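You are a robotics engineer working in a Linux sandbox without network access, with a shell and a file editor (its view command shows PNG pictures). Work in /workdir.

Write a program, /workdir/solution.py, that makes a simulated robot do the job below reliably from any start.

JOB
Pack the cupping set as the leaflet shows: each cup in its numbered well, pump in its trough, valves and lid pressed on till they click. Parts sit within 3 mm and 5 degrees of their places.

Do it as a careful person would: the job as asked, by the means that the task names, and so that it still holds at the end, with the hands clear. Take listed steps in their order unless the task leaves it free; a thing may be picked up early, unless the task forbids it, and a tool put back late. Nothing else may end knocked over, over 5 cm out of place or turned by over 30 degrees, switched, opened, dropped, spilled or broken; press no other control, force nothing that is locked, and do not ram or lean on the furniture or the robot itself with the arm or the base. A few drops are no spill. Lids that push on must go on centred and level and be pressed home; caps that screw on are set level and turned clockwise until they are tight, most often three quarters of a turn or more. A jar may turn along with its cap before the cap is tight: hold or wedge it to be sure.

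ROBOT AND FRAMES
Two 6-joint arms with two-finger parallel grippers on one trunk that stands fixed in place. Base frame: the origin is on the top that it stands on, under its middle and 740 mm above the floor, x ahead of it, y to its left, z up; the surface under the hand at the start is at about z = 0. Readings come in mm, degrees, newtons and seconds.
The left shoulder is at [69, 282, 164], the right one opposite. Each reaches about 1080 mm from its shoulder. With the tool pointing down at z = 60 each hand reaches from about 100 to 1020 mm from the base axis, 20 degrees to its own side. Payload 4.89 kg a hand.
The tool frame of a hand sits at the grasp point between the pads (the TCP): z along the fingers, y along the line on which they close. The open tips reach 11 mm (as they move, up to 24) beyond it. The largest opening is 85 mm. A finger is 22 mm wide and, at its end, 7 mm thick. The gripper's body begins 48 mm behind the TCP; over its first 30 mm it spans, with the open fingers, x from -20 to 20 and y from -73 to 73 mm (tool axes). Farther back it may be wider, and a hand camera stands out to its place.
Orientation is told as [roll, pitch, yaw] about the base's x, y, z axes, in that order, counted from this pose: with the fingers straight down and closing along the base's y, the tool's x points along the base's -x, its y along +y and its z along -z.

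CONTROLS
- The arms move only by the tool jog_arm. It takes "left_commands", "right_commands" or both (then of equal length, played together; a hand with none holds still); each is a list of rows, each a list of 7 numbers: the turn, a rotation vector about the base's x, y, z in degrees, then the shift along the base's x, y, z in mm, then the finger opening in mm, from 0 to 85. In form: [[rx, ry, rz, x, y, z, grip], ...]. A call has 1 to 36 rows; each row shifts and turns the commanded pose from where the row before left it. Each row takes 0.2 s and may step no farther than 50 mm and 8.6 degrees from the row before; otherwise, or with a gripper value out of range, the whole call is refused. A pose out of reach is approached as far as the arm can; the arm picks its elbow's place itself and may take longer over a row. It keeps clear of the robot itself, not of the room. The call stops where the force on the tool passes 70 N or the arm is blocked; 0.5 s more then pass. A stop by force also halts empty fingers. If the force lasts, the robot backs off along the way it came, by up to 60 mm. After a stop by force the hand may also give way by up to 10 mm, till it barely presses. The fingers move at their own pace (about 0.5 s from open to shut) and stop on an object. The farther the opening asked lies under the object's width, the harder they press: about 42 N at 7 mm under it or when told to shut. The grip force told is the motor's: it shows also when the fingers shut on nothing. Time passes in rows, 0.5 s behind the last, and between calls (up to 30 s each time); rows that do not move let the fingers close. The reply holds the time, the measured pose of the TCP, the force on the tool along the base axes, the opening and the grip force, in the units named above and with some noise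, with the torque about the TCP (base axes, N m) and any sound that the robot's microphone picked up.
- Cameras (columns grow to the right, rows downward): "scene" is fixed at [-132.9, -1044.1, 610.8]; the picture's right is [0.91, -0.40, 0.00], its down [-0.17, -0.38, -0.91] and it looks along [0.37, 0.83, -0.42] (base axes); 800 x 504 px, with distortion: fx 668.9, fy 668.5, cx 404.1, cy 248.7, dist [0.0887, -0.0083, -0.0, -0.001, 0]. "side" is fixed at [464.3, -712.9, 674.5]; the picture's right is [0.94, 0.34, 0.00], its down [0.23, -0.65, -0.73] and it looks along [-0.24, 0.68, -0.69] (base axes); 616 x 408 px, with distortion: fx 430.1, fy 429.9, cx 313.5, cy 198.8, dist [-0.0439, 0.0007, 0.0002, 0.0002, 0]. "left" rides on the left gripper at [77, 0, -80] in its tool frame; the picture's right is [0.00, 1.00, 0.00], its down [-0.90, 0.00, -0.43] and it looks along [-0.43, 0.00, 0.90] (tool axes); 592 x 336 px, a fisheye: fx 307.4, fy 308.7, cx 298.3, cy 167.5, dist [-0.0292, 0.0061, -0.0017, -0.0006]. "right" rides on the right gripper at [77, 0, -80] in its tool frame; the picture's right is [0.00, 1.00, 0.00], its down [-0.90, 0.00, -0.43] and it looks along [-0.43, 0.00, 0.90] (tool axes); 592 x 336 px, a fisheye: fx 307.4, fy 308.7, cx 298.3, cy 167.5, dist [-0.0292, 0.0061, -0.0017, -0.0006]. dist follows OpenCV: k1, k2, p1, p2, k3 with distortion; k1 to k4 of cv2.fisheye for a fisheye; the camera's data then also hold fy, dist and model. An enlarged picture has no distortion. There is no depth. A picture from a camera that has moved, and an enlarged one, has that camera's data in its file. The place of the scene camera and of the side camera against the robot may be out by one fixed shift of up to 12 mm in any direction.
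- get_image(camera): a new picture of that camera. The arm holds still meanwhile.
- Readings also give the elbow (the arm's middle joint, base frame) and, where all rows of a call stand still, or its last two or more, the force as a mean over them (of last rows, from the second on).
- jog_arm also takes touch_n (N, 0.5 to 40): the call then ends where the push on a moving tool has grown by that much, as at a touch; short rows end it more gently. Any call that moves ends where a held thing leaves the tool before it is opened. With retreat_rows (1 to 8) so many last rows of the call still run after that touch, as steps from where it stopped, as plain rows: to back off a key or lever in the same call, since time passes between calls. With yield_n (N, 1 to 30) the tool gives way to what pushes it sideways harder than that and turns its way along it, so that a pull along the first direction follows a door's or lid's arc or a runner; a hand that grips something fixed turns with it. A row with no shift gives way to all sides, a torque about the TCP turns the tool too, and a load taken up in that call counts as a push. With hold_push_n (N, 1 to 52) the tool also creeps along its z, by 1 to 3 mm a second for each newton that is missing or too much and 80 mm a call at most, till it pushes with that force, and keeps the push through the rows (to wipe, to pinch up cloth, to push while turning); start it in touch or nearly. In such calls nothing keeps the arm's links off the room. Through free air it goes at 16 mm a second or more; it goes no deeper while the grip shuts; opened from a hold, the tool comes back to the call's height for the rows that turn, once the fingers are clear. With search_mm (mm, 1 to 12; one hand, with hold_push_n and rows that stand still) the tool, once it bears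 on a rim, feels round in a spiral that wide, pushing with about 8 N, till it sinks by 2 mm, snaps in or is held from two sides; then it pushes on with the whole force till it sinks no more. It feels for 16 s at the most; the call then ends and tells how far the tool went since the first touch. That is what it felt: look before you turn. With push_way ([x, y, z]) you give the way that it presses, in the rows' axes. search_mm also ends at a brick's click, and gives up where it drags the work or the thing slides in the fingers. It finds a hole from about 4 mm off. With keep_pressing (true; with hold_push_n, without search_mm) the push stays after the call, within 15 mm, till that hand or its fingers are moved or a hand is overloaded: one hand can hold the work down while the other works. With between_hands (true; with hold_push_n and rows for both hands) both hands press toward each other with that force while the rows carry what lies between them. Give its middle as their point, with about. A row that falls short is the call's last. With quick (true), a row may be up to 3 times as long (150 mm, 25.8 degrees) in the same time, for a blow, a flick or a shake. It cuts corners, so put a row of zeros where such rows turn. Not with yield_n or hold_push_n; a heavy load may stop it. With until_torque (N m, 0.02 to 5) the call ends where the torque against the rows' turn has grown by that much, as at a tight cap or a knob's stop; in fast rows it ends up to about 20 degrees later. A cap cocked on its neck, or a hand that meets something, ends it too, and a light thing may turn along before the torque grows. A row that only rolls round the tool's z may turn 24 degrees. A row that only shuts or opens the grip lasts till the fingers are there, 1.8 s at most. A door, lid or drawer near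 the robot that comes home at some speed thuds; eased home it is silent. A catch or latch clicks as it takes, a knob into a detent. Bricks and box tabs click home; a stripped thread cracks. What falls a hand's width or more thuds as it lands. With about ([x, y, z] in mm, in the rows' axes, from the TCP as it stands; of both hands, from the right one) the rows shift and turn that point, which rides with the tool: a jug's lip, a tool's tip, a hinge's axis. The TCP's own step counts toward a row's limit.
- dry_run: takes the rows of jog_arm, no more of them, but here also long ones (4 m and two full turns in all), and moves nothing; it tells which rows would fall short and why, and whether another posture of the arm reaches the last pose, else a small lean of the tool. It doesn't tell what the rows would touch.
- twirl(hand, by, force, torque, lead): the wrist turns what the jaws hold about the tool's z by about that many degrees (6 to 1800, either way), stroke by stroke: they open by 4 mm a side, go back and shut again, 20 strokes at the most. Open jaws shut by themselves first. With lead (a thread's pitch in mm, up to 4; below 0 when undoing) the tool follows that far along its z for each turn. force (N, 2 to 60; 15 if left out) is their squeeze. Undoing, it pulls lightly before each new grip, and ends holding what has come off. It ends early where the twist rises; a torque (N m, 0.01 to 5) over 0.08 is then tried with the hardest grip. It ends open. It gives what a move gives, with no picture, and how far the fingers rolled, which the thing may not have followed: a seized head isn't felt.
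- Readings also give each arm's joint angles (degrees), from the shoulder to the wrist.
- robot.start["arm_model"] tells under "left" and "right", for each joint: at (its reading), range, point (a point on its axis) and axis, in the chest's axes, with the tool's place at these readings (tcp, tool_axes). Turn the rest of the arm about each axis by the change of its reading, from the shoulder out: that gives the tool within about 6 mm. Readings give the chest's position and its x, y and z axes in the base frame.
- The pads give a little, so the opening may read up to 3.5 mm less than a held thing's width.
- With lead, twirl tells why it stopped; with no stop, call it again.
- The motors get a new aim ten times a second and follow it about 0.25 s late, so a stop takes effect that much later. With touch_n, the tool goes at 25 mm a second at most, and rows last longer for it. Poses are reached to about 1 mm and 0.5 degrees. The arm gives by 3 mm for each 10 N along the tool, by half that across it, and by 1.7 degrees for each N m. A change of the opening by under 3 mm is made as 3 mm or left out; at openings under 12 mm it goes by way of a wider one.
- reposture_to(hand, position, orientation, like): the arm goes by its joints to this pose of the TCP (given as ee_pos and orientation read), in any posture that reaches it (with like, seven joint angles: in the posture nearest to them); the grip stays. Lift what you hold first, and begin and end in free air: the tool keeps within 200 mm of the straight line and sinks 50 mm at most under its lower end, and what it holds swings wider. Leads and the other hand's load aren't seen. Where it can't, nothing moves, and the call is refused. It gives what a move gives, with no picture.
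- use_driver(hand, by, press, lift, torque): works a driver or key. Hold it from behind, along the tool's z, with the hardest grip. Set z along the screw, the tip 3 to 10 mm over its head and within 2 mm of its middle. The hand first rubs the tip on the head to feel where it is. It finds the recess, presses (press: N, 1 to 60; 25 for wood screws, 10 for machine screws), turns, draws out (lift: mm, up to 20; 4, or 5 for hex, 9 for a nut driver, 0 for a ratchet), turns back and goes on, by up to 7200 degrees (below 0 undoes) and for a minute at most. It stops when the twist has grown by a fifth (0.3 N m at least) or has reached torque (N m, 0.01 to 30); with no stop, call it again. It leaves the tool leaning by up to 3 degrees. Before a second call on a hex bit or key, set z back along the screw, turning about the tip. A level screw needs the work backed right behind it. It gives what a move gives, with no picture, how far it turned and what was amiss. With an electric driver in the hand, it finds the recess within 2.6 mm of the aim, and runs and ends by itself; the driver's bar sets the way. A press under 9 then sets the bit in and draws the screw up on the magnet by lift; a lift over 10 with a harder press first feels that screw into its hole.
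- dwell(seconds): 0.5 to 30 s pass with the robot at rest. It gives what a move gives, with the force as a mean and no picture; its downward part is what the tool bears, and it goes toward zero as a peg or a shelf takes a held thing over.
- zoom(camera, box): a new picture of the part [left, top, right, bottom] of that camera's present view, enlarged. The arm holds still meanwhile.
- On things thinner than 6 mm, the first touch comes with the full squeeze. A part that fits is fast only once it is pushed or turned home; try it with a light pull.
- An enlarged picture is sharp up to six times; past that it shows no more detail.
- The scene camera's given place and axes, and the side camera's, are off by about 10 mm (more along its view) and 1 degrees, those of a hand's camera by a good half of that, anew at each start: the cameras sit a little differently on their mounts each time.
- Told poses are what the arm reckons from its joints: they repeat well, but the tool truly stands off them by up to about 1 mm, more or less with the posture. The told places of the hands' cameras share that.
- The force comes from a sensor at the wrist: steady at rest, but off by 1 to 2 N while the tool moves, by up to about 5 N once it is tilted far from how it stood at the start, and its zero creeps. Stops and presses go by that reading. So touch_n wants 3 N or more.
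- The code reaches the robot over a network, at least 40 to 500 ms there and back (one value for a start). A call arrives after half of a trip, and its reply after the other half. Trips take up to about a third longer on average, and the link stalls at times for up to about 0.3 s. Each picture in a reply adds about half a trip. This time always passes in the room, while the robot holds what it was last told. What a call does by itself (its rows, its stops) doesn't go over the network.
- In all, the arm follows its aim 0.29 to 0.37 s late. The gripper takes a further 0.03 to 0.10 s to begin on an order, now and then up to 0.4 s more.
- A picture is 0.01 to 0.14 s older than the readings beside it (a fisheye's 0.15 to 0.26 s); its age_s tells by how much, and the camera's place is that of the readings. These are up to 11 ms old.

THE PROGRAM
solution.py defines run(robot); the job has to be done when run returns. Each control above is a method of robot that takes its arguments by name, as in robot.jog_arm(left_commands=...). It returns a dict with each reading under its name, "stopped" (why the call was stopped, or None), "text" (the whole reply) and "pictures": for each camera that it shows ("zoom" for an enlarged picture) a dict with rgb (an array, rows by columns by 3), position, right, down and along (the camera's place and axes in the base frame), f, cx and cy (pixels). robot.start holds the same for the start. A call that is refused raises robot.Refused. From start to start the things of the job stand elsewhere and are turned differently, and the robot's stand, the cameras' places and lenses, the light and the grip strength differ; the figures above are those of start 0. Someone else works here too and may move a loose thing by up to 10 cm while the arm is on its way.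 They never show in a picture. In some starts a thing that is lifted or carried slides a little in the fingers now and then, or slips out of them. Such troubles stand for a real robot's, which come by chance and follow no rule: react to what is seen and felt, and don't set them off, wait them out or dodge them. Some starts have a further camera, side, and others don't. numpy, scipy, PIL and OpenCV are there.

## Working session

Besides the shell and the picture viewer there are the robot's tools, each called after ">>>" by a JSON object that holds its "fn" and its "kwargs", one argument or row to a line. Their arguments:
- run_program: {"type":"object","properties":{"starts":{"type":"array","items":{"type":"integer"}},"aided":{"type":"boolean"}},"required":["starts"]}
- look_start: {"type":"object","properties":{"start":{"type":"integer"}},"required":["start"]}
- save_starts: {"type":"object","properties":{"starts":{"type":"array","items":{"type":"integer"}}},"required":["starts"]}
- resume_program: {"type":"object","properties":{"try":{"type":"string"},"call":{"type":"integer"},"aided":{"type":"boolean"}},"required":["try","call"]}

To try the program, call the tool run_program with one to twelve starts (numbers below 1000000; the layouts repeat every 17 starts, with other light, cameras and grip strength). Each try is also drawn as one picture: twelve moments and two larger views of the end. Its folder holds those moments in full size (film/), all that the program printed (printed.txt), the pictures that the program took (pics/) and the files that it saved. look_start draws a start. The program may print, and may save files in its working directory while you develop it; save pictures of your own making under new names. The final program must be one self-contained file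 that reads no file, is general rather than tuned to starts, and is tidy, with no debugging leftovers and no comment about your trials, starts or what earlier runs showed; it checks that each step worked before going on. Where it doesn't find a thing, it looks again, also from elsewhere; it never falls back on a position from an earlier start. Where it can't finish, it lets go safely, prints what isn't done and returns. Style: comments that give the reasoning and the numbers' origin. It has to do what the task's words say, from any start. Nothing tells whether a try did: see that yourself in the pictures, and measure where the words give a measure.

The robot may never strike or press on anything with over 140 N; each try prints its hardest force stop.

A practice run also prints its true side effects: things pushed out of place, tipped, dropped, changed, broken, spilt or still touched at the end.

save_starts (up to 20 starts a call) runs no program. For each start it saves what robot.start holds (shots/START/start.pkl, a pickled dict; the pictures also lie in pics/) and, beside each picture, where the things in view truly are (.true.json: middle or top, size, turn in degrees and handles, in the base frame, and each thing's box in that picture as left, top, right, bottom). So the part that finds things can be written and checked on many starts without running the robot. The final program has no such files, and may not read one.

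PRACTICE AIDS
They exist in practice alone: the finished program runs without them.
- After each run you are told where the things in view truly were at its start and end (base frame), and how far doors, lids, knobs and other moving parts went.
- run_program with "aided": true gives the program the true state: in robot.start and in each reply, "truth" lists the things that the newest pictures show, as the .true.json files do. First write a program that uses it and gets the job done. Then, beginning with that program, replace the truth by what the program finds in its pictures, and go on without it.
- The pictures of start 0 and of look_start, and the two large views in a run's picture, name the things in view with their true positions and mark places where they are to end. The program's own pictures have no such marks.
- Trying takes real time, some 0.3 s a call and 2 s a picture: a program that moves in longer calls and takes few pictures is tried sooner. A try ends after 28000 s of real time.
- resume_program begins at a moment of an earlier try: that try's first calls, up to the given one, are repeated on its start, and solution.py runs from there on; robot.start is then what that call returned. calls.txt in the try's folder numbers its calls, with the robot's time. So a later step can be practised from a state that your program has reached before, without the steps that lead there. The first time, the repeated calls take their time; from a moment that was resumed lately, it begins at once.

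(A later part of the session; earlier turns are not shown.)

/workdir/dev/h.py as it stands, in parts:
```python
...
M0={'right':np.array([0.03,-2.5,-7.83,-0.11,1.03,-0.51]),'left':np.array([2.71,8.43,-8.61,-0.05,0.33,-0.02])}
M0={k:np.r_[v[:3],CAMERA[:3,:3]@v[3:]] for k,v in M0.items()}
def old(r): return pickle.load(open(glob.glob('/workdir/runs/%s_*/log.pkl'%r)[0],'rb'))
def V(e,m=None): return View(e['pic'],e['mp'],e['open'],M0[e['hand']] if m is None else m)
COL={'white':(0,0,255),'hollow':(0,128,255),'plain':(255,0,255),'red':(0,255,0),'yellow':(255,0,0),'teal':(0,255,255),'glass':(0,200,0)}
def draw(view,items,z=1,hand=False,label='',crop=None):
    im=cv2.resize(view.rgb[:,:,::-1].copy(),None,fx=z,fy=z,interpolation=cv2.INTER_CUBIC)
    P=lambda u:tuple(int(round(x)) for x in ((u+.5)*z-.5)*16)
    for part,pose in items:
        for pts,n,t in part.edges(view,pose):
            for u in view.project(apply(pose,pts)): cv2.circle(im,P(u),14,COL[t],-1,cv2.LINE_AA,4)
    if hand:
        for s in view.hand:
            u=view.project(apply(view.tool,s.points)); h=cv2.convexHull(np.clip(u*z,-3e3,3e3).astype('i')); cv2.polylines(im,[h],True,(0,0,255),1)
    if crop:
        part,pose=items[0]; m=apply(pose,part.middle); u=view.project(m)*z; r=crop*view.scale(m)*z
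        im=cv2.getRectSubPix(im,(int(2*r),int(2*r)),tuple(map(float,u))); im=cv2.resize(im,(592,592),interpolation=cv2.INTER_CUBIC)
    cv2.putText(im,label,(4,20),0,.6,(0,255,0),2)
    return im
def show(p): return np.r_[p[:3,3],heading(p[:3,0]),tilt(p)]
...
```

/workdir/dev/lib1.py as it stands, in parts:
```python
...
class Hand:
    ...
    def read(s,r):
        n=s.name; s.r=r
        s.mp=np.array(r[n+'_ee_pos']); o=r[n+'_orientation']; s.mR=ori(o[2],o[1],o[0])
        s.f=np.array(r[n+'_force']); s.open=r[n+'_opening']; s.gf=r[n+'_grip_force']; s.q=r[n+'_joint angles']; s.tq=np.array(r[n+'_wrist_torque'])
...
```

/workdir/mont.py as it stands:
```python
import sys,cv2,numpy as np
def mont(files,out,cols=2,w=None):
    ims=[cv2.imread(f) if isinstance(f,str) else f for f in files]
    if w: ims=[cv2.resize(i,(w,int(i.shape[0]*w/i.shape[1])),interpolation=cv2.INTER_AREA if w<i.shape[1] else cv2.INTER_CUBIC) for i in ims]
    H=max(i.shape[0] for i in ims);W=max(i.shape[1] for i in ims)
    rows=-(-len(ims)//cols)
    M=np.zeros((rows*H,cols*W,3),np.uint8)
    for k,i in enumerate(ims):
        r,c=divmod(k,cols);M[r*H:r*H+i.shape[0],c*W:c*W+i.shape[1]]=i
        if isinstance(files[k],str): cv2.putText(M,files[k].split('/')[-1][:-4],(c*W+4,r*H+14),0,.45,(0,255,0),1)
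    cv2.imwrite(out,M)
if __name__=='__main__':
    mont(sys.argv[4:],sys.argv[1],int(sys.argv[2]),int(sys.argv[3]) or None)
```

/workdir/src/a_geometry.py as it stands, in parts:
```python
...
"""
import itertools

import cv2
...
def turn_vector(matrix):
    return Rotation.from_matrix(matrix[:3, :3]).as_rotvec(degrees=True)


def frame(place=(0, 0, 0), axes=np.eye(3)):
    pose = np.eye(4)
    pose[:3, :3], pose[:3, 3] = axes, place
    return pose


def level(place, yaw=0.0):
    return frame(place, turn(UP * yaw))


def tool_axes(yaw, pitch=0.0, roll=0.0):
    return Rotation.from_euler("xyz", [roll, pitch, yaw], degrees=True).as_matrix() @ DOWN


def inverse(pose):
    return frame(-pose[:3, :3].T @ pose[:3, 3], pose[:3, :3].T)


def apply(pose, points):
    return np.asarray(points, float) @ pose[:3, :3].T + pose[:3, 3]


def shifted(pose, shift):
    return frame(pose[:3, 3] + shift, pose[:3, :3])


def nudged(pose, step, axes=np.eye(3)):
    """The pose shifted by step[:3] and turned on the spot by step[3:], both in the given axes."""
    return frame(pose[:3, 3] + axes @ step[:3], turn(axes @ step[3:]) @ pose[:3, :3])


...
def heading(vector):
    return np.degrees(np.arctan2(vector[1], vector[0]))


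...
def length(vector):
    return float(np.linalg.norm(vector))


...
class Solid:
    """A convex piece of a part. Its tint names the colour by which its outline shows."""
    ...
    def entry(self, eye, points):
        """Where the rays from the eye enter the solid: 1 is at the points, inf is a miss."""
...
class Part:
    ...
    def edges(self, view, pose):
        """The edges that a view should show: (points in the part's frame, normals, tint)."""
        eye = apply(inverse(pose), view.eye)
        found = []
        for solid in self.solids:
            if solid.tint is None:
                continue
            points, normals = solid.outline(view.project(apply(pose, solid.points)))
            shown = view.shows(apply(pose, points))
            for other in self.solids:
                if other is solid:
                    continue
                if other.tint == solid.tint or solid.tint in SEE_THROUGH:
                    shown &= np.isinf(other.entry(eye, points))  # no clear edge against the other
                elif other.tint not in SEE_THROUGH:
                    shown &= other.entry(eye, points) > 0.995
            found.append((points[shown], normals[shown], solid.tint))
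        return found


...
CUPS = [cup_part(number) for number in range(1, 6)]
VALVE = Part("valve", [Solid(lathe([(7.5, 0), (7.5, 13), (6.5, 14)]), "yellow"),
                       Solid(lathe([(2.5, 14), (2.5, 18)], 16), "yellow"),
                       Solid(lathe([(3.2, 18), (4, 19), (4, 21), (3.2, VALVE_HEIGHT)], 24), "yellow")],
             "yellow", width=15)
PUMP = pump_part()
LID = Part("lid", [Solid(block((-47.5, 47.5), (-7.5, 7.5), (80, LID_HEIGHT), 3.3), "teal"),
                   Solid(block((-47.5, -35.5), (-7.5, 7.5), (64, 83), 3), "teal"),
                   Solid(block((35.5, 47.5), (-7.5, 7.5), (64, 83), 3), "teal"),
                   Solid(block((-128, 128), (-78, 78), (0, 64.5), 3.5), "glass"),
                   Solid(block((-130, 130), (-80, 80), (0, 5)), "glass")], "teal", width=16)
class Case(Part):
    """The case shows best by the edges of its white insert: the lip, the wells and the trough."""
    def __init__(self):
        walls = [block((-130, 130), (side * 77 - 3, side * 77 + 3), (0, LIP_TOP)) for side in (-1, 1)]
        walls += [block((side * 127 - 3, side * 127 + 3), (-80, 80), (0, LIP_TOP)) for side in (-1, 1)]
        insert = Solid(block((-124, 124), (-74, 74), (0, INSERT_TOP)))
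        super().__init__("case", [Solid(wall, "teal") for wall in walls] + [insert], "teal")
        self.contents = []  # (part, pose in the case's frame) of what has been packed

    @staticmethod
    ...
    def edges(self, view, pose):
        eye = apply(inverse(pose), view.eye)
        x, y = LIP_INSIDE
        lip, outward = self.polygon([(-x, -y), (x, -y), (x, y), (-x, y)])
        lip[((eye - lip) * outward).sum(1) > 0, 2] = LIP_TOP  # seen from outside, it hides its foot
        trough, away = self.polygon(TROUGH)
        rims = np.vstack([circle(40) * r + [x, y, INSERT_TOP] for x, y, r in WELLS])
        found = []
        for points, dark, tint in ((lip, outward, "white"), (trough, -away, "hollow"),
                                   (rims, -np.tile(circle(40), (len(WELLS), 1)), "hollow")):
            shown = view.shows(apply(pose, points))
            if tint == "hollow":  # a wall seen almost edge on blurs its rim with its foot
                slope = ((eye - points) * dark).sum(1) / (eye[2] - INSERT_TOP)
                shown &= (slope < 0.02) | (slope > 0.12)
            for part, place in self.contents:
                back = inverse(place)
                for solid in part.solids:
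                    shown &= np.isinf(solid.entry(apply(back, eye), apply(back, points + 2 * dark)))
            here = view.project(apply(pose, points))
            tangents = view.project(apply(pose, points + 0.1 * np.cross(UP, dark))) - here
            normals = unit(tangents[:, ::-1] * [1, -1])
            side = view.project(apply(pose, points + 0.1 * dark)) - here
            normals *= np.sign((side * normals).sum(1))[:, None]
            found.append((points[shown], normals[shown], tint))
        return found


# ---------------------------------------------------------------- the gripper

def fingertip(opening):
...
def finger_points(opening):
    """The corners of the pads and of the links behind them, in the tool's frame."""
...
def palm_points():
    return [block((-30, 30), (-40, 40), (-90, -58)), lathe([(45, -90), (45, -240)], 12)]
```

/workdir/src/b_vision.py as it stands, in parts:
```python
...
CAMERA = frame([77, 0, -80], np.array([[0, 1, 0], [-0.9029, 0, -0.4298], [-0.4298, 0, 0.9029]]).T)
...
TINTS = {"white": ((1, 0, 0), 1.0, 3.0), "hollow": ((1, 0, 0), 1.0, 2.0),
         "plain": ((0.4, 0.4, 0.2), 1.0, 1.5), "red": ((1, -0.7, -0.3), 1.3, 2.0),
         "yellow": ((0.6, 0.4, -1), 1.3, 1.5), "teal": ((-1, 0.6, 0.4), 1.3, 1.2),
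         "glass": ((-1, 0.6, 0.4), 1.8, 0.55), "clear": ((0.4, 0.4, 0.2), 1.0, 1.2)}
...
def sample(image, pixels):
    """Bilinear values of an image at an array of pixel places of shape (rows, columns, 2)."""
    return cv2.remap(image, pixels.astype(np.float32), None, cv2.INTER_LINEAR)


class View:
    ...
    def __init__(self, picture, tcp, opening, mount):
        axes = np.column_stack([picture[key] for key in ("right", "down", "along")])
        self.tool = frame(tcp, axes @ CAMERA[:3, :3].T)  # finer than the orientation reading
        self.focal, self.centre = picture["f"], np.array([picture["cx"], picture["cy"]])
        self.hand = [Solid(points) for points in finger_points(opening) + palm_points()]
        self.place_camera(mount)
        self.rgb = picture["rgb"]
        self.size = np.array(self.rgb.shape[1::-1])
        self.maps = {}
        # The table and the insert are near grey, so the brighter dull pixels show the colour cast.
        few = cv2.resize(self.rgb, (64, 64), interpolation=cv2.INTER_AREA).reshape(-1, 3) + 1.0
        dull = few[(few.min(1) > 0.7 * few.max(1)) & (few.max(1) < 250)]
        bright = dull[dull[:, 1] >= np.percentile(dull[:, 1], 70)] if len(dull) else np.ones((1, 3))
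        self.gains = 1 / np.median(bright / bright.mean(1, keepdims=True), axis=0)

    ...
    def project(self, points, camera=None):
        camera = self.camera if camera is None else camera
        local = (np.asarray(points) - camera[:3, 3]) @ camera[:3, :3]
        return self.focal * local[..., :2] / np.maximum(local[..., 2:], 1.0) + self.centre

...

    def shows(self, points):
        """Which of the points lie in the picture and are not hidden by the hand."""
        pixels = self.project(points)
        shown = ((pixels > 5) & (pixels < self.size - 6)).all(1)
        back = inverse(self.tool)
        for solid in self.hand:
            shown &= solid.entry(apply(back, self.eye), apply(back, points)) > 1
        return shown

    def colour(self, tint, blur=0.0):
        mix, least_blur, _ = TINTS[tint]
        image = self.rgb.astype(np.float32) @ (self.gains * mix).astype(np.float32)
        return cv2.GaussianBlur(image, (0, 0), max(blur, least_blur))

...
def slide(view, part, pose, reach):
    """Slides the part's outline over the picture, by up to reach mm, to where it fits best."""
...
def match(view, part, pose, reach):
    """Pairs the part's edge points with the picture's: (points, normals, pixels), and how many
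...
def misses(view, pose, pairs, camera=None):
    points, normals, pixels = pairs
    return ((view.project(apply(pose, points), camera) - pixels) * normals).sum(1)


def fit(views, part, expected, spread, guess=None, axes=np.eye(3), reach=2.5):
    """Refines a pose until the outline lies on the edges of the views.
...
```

```bash
cd /workdir; python - <<'E'
exec(open('/workdir/dev/h.py').read())
import json,os
for s in sorted(int(x) for x in os.listdir('shots')):
    d=pickle.load(open(f'shots/{s}/start.pkl','rb'))
    T={}
    for f in glob.glob(f'shots/{s}/pics/*.true.json'):
        for t in json.load(open(f))['things']: T[t['name']]=t
    o=[]
    for n in ('left','right'):
        p=d['pictures'][n]; r=d[n+'_orientation']; tool=frame(d[n+'_ee_pos'],tool_axes(r[2],r[1],r[0]))
        cam=inverse(tool)@frame(p['position'],np.column_stack([p[k] for k in ('right','down','along')]))
        o+=[np.round(d[n+'_ee_pos']).astype(int),int(r[2]),'%.1f'%length(cam[:3,3]-CAMERA[:3,3]),'%.1f'%length(turn_vector(cam@inverse(CAMERA))),p['f'],p['rgb'].shape[:2]]
    g=lambda k:[int(x) for x in T[k]['centre'][:2]+[T[k]['yaw']]] if k in T else None
    print(s,s%17,*o,'leaf',g('cupping set leaflet'),'pump',g('hand suction pump'),'lid',g('cupping case lid'),'case',g('cupping case'))
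print(T.keys()); print(d.keys())
E
```

```text
0 0 [684 326 252] 0 0.8 0.1 307.4 (336, 592) [ 550 -110  273] 0 1.7 0.0 307.4 (336, 592) leaf [635, 40, -90] pump [273, 325, 73] lid [421, 365, -92] case [282, 50, -27]
1 1 [562 441 262] 0 0.6 0.1 307.4 (336, 592) [ 653 -282  262] 0 1.3 0.1 307.4 (336, 592) leaf [634, 98, -90] pump [184, 371, -87] lid [421, 398, -91] case [258, 98, -30]
2 2 [522 493 254] 0 0.9 0.1 307.4 (336, 592) [560 -38 255] 0 1.9 0.1 307.4 (336, 592) leaf [633, 155, -93] pump [275, 465, 100] lid [410, 445, -90] case [320, 130, 22]
3 3 [366 525 296] 0 1.1 0.1 307.4 (336, 592) [472  49 268] 0 1.4 0.1 307.4 (336, 592) leaf [635, 240, -90] pump [268, 573, -105] lid [441, 529, -88] case [333, 230, -176]
4 4 [618 248 292] 0 0.7 0.2 307.4 (336, 592) [ 546 -128  272] 0 1.3 0.1 307.4 (336, 592) leaf [635, 40, -90] pump [245, 270, 93] lid [450, 313, -90] case [267, 75, 173]
5 5 [617 442 276] 0 0.8 0.1 307.4 (336, 592) [ 551 -106  328] 0 1.1 0.1 307.4 (336, 592) leaf [635, 40, -90] pump [271, 379, -77] lid [481, 428, 177] case [322, 28, -8]
6 6 [675 363 260] 0 0.8 0.0 307.4 (336, 592) [ 630 -180  294] 0 1.7 0.1 307.4 (336, 592) leaf [637, 16, -88] pump [257, 339, 84] lid [413, 314, -94] case [339, 28, -19]
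7 7 [688 372 278] 0 1.0 0.1 307.4 (336, 592) [ 591 -181  262] 0 1.3 0.1 307.4 (336, 592) leaf [628, -35, -89] pump [255, 353, -113] lid [478, 378, 169] case [349, 21, -18]
8 8 [534 350 286] 0 0.6 0.1 307.4 (336, 592) [ 573 -209  247] 0 1.4 0.2 307.4 (336, 592) leaf [639, 41, -90] pump [269, 336, 93] lid [466, 405, 15] case [363, 16, 163]
9 9 [651 312 308] 0 1.0 0.1 307.4 (336, 592) [ 543 -143  342] 0 1.6 0.1 307.4 (336, 592) leaf [634, 0, -90] pump [279, 344, -93] lid [419, 332, -93] case [281, 38, 20]
10 10 [536 166 285] 0 0.8 0.0 307.4 (336, 592) [ 356 -856  254] 0 1.7 0.0 307.4 (336, 592) leaf [626, -42, -88] pump [264, 237, 96] lid [461, 336, -9] case [309, -52, 21]
11 11 [506 318 310] 0 0.9 0.1 307.4 (336, 592) [ 544 -140  324] 0 1.4 0.1 307.4 (336, 592) leaf [627, 1, -86] pump [263, 330, -95] lid [514, 386, -171] case [369, 28, -1]
12 12 [649  91 255] 0 1.1 0.1 307.4 (336, 592) [ 495 -386  298] 0 1.4 0.1 307.4 (336, 592) leaf [630, -149, -91] pump [181, 249, -80] lid [506, 300, -166] case [346, -58, -18]
13 13 [508 239 348] 0 2.6 0.1 307.4 (336, 592) [ 534 -173  257] 0 2.8 0.1 307.4 (336, 592) leaf [639, 68, -88] pump [237, 314, -110] lid [482, 417, -178] case [327, 29, -175]
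14 14 [548 122 322] 0 0.9 0.1 307.4 (336, 592) [ 594 -396  275] 0 1.5 0.1 307.4 (336, 592) leaf [630, -40, -90] pump [270, 249, -90] lid [410, 245, -90] case [247, -58, 96]
15 15 [547 122 309] 0 1.1 0.1 307.4 (336, 592) [ 590 -365  349] 0 1.7 0.1 307.4 (336, 592) leaf [644, -145, -90] pump [267, 236, -89] lid [467, 290, -161] case [345, -36, 166]
16 16 [519 211 256] 0 1.2 0.1 307.4 (336, 592) [ 501 -253  349] 0 1.7 0.1 307.4 (336, 592) leaf [588, -3, -89] pump [220, 309, -84] lid [359, 321, -84] case [298, 16, 20]
101 16 [561 234 330] 0 0.6 0.1 307.4 (336, 592) [ 663 -285  254] 0 1.3 0.1 307.4 (336, 592) leaf [588, -3, -89] pump [220, 309, -84] lid [359, 321, -84] case [298, 16, 20]
202 15 [598 168 329] 0 1.0 0.2 307.4 (336, 592) [ 570 -280  351] 0 1.5 0.2 307.4 (336, 592) leaf [644, -145, -90] pump [267, 236, -89] lid [467, 290, -161] case [345, -36, 166]
303 14 [590 110 271] 0 0.9 0.2 307.4 (336, 592) [ 339 -862  259] 0 1.7 0.1 307.4 (336, 592) leaf [630, -40, -90] pump [270, 249, -90] lid [410, 245, -90] case [247, -58, 96]
404 13 [502 250 272] 0 0.9 0.1 307.4 (336, 592) [ 658 -246  260] 0 1.6 0.1 307.4 (336, 592) leaf [639, 68, -88] pump [237, 314, -110] lid [482, 417, -178] case [327, 29, -175]
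5005 7 [622 315 307] 0 1.3 0.1 307.4 (336, 592) [ 599 -185  249] 0 1.5 0.1 307.4 (336, 592) leaf [628, -35, -89] pump [255, 353, -113] lid [478, 378, 169] case [349, 21, -18]
60006 13 [504 328 274] 0 0.9 0.1 307.4 (336, 592) [ 545 -135  327] 0 1.3 0.1 307.4 (336, 592) leaf [639, 68, -88] pump [237, 314, -110] lid [482, 417, -178] case [327, 29, -175]
dict_keys(['cupping case', 'largest suction cup', 'large suction cup', 'middle suction cup', 'small suction cup', 'smallest suction cup', 'hand suction pump', 'yellow valve', 'cupping case lid', 'black pump tray', 'cupping set leaflet', 'black cupping tray'])
dict_keys(['stopped', 'text', 'clock', 'left_ee_pos', 'left_orientation', 'left_force', 'left_wrist_torque', 'left_opening', 'left_grip_force', 'left_joint angles', 'left_elbow', 'right_ee_pos', 'right_orientation', 'right_force', 'right_wrist_torque', 'right_opening', 'right_grip_force', 'right_joint angles', 'right_elbow', 'chest position', 'chest axes', 'pictures', 'arm_model'])
```

```bash
cd /workdir; python mont.py view/a.png 3 600 shots/3/pics/000_scene.png shots/3/pics/000_left.png shots/2/pics/000_left.png shots/10/pics/000_scene.png shots/5/pics/000_left.png shots/12/pics/000_left.png shots/14/pics/000_scene.png shots/1/pics/000_left.png shots/16/pics/000_scene.png; cat dev/sweep.py
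```

```text
import re
def sweep(robot,H,poses,grip):
    p,R=H.mp,H.mR; rows=[]
    for q,S in poses:
        rows.append([*Rot.from_matrix(S@R.T).as_rotvec(degrees=True),*(np.array(q)-p),grip]); p,R=np.array(q,float),S
    t=robot.dry_run(**{H.name+'_commands':[[float(v) for v in x] for x in rows]})['text']
    m=re.search(r'short: row ([\d, ]+)',t); bad=[int(x) for x in re.findall(r'\d+',m.group(1))] if m else []
    return ''.join('-' if i+1 in bad else 'o' for i in range(len(rows)))
```

View /workdir/view/a.png

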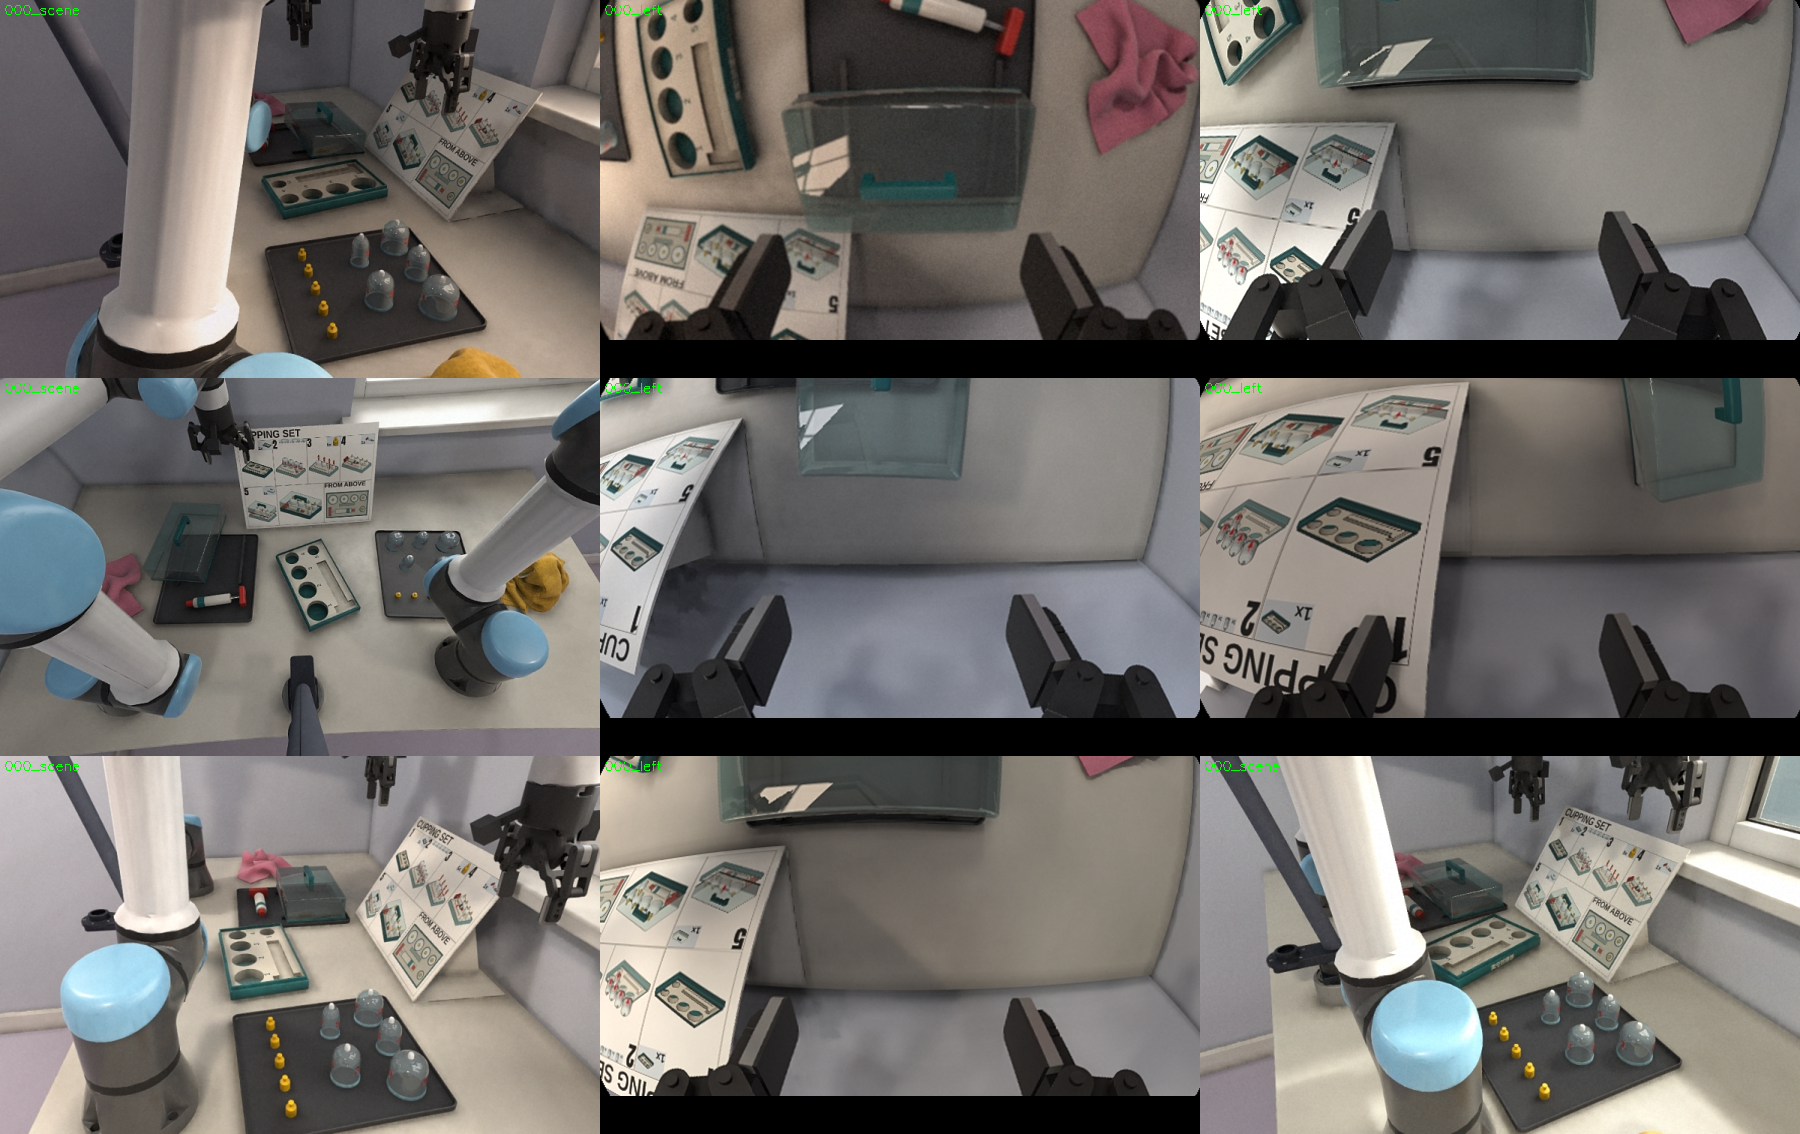

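```bash
cd /workdir; python - <<'E'
s=open('src/a_geometry.py').read()
s=s.replace('''        self.contents = []  # (part, pose in the case's frame) of what has been packed
''','')
a=s.index('            for part, place in self.contents:'); b=s.index('            here = view.project(apply(pose, points))\n')
s=s[:a]+s[b:]
s=s.replace("shown = view.shows(apply(pose, points))\n            if tint == \"hollow\"","shown = view.shows(apply(pose, points + dark))\n            if tint == \"hollow\"")
s=s.replace('''import itertools
''','''import copy
import itertools
from collections import namedtuple
''')
s=s.replace('''# ---------------------------------------------------------------- the gripper
''','''CASE = Case()
Thing = namedtuple("Thing", "part pose")


# ---------------------------------------------------------------- the gripper
''')
open('src/a_geometry.py','w').write(s)
s=open('src/b_vision.py').read()
s=s.replace('''        self.hand = [Solid(points) for points in finger_points(opening) + palm_points()]
''','''        hand = finger_points(opening) + palm_points()
        self.blockers = [(inverse(self.tool), Solid(points)) for points in hand]
''')
a=s.index('    def shows('); b=s.index('    def colour(')
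s=s[:a]+'''    def past(self, things):
        """The same view, knowing that these things hide what is behind them."""
        view = copy.copy(self)
        view.blockers = self.blockers + [(inverse(pose), solid) for part, pose in things
                                         for solid in part.solids]
        return view

    def shows(self, points):
        """Which of the points lie in the picture and are not hidden."""
        pixels = self.project(points)
        shown = ((pixels > 5) & (pixels < self.size - 6)).all(1)
        for back, solid in self.blockers:
            shown[shown] = solid.entry(apply(back, self.eye), apply(back, points[shown])) > 1
        return shown

'''+s[b:]
open('src/b_vision.py','w').write(s)
s=open('dev/h.py').read()
s=s.replace("for s in view.hand:","for _,s in view.blockers[:6]:").replace("'glass':(0,200,0)","'glass':(0,200,0),'clear':(0,220,220)")
open('dev/h.py','w').write(s)
E
cat > src/c_finding.py <<'E'


# ---------------------------------------------------------------- finding things

# The table between the arms' feet and the leaflet, which has drawings of all the parts on it.
CELL = 3.0
TABLE = np.dstack(np.meshgrid(np.arange(90, 590, CELL), np.arange(-750, 750, CELL), indexing="ij"))
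BORNE_OUT = 0.45  # a part bears out 0.6 to 0.9 of its outline, a wrong guess less than 0.4


def stances(part):
    """The ways in which a part may rest on a level surface, with its middle over the origin."""
    if part is PUMP:
        return [level((0, 0, 14), yaw) for yaw in range(0, 360, 6)]
    if part is LID:
        return [level((0, 0, 0), yaw) for yaw in range(0, 180, 6)]
    if part is CASE:
        return [level((0, 0, 0), yaw) for yaw in range(0, 360, 4)]
    return [np.eye(4)]


def stencil(part, stance):
    """The part's coloured pieces as seen from above, against their surroundings."""
    half = int((part.radius + 25) / CELL)
    image = np.zeros((2 * half + 1, 2 * half + 1), np.float32)
    for solid in part.solids:
        if solid.tint == part.tint:
            cells = np.round(apply(stance, solid.points)[:, 1::-1] / CELL).astype(np.int32) + half
            cv2.fillConvexPoly(image, cv2.convexHull(cells), 1)
    kernel = image - cv2.GaussianBlur(image, (0, 0), 12 / CELL)
    return kernel / (kernel * image).sum()


def seeds(view, part, poses, floor, most):
    """The places on the table where the part's colour has its shape: for each, the likeliest poses."""
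    coloured = np.vstack([solid.points for solid in part.solids if solid.tint == part.tint])
    height = apply(poses[0], part.middle if part in CUPS else coloured.mean(0))[2]
    points = np.dstack([TABLE, np.full(TABLE.shape[:2], floor + height)])
    plan = sample(view.colour(part.tint, 1.5), view.project(points))
    shown = view.shows(points.reshape(-1, 3)).reshape(plan.shape)
    plan = np.where(shown, np.maximum(plan, 0), 0).astype(np.float32)
    responses = np.array([cv2.filter2D(plan, -1, stencil(part, pose)) for pose in poses])
    best = responses.max(0)
    peaks = np.argwhere((best == cv2.dilate(best, np.ones((7, 7)))) & (best > 4 * TINTS[part.tint][2]))
    for row, column in sorted(peaks, key=lambda peak: -best[tuple(peak)])[:most]:
        order = np.argsort(-responses[:, row, column])[:4]
        yield [shifted(poses[i], [*TABLE[row, column], floor]) for i in order]


def home_in(view, part, guess, slack=12.0, rise=3.0):
    """Fits a resting part that is within slack of the guess, and within rise of its height."""
    lean = 3.0 if part is LID else 0.3  # the lid may rest on the edge of its tray
    spread = [slack, slack, rise, lean, lean, 6]
    pose = slide(view, part, guess, slack)[1]
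    rough = fit([view], part, pose, spread, reach=min(6.0, 0.12 * part.radius))[1]
    return fit([view], part, pose, spread, rough)


def find_all(view, kinds, floor, most=12, slack=12.0, rise=3.0):
    """The things of these like kinds that a view shows, as (support, thing), the surest first."""
    typical = kinds[len(kinds) // 2]
    found = []
    for poses in seeds(view, typical, stances(typical), floor, most):
        tries = [(*slide(view, part, pose, slack), part) for part in kinds for pose in poses]
        for score, pose, part in sorted(tries, key=lambda entry: -entry[0])[:3]:
            if score > 0.25:
                support, pose = home_in(view, part, pose, slack / 2, rise)
                found.append((support, Thing(part, pose)))
    kept = []
    for support, thing in sorted(found, key=lambda entry: -entry[0]):
        if support > BORNE_OUT and not any(overlap(thing, other) for _, other in kept):
            kept.append((support, thing))
    return kept


def middle_of(thing):
    return apply(thing.pose, thing.part.middle)


def overlap(one, other):
    """Whether two finds of like kinds are too near each other to be two things."""
    room = 0.4 * (one.part.width + other.part.width) if one.part in CUPS else one.part.radius
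    return length((middle_of(one) - middle_of(other))[:2]) < room


def calibrate(views, poses):
    """Finds the camera's true place on the hand from views of the case at several turns and heights.

    poses holds the case as fitted in each view alone. Returns the mount, the case's pose, and the
    least share of the case's edges that these explain in any view.
    """
    guess = level([*np.mean([pose[:2, 3] for pose in poses], axis=0), 0], heading(poses[0][:2, 0]))
    # The arm stands off its told poses by about 0.3 mm and 0.07 degrees, differently in each view.
    spread = np.r_[[8] * 3, [1] * 3, 20, 20, 5, np.tile([0.3] * 3 + [0.07] * 3, len(views))]

    def unpack(values):
        cameras = [nudged(view.tool @ nudged(CAMERA, values[:6]), step)
                   for view, step in zip(views, values[9:].reshape(-1, 6))]
        return nudged(guess, np.r_[values[6:8], 0, 0, 0, values[8]]), cameras

    def errors(values):
        case, cameras = unpack(values)
        return [misses(view, case, pair, camera) for view, pair, camera in zip(views, pairs, cameras)]

    pairs, wanted = zip(*[match(view, CASE, pose, 2.0) for view, pose in zip(views, poses)])
    values = least_squares(lambda v: np.concatenate(errors(v) + [v / spread]), np.zeros(len(spread)),
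                           loss="soft_l1").x
    if np.abs(values[9:] / spread[9:]).max() > 6:
        return values[:6], unpack(values)[0], 0.0
    support = min(np.sum(np.abs(miss) < 1.2) / count for miss, count in zip(errors(values), wanted))
    return values[:6], unpack(values)[0], support
E
cat > dev/t9.py <<'E'
exec(open('/workdir/dev/h.py').read())
L8=old('008');L3=old('003');L9=old('009');L4=old('004');L13=old('013')
def rep(e,kinds,floor,m=None,**k):
    v=V(e,m); t=time.time(); r=find_all(v,kinds,floor,**k); print(e['tag'],'%.1fs'%(time.time()-t),[(round(float(s),2),x.part.name,show(x.pose).round(1).tolist()) for s,x in r]); return v,r
for e in (L9[0],L9[4],L9[8],L9[12],L9[16]): rep(e,CUPS,3)
rep(L9[21],[VALVE],3)
for e in (L4[13],L4[14],L13[0]): rep(e,[PUMP],3,most=3); rep(e,[LID],10,most=3,rise=8)
for h in ('right','left'):
    R=[rep(e,[CASE],0,np.zeros(6),most=2,rise=10) for e in L4 if e['tag']=='case' and e['hand']==h]
    t=time.time(); m,c,s=calibrate([v for v,r in R if r],[r[0][1].pose for v,r in R if r]); print(m,M0[h],show(c),s,time.time()-t)
E
python dev/t9.py
```

```text
precup0 0.7s [(0.82, 'cup 4', [414.4, -306.8, 5.3, 0.3, 0.1]), (0.79, 'cup 3', [315.9, -323.7, 3.8, -1.6, 0.0]), (0.73, 'cup 5', [349.5, -228.6, 3.8, 1.2, 0.1]), (0.65, 'cup 1', [386.8, -381.6, 5.0, 1.6, 0.0])]
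precup1 0.7s [(0.82, 'cup 2', [432.4, -227.4, 5.9, -8.3, 0.1]), (0.82, 'cup 4', [414.6, -304.6, 6.5, -2.2, 0.1]), (0.74, 'cup 5', [349.6, -228.4, 5.2, -1.6, 0.0]), (0.66, 'cup 3', [316.0, -323.3, 4.3, 0.6, 0.0])]
precup2 0.3s [(0.65, 'cup 4', [414.9, -305.8, 4.0, 0.8, 0.1]), (0.55, 'cup 3', [316.9, -323.6, 0.7, -2.1, 0.1])]
precup3 0.2s [(0.88, 'cup 4', [414.3, -306.0, 5.7, 0.2, 0.1]), (0.85, 'cup 5', [349.3, -230.4, 7.7, -3.2, 0.1])]
precup4 0.2s [(0.79, 'cup 5', [348.9, -229.1, 4.3, -1.7, 0.1]), (0.62, 'cup 5', [356.6, -57.9, 3.5, -1.7, 0.0])]
prevalve0 0.1s [(1.0, 'valve', [264.9, -164.3, 1.8, 1.7, 0.0]), (0.72, 'valve', [251.5, -209.0, 2.5, -0.4, 0.0])]
lid 0.6s [(0.97, 'pump', [272.3, 325.5, 17.7, 72.9, 0.0]), (0.66, 'pump', [228.0, 182.1, 12.7, -107.3, 0.3])]
lid 0.3s [(0.98, 'lid', [419.5, 365.5, 15.4, 88.1, 0.5])]
lid 0.6s [(0.9, 'pump', [272.1, 325.7, 18.4, 72.9, 0.1]), (0.56, 'pump', [229.6, 182.8, 15.7, -105.9, 0.1])]
lid 0.3s [(0.9, 'lid', [421.4, 365.1, 12.7, 87.9, 0.4])]
prepump 0.5s [(0.98, 'pump', [230.1, 185.5, 12.9, -107.4, 0.6]), (0.82, 'pump', [273.7, 326.4, 16.7, 72.8, 0.1])]
prepump 0.2s []
case 0.7s [(0.97, 'case', [281.6, 47.0, -7.7, -27.7, 0.2])]
case 0.6s [(0.99, 'case', [285.1, 48.4, -8.2, -27.6, 0.2])]
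case 0.6s [(0.99, 'case', [279.3, 48.6, -7.7, -27.7, 0.2])]
case 0.5s [(0.98, 'case', [281.2, 46.1, -7.6, -27.4, 0.3])]
case 0.6s [(0.95, 'case', [284.8, 51.7, -8.5, -27.7, 0.3])]
case 0.6s [(0.99, 'case', [284.6, 52.7, -8.1, -27.6, 0.2])]
case 0.6s [(0.97, 'case', [286.8, 52.4, -7.4, -27.9, 0.1])]
[ 0.03 -2.42 -8.15 -0.71 -0.07 -0.8 ] [ 0.03 -2.5  -7.83 -0.71 -0.11 -0.9 ] [282.32  50.16   0.   -26.9    0.  ] 0.9519650655021834 0.4182755947113037
case 0.5s [(0.98, 'case', [285.1, 40.3, -8.5, -26.9, 0.1])]
case 0.6s [(0.93, 'case', [274.7, 43.6, -8.7, -27.0, 0.2])]
case 0.5s [(0.99, 'case', [292.8, 46.2, -9.0, -27.0, 0.2])]
case 0.5s [(1.0, 'case', [276.9, 42.5, -9.8, -26.9, 0.0])]
case 0.6s [(0.99, 'case', [271.3, 48.9, -9.0, -27.0, 0.2])]
case 0.5s [(1.0, 'case', [280.1, 61.4, -9.2, -26.9, 0.2])]
[ 3.05  8.54 -8.93 -0.32 -0.1  -0.06] [ 2.71  8.43 -8.61 -0.29 -0.05 -0.16] [282.49  50.8    0.   -26.9    0.  ] 0.9418604651162791 0.3388712406158447
```

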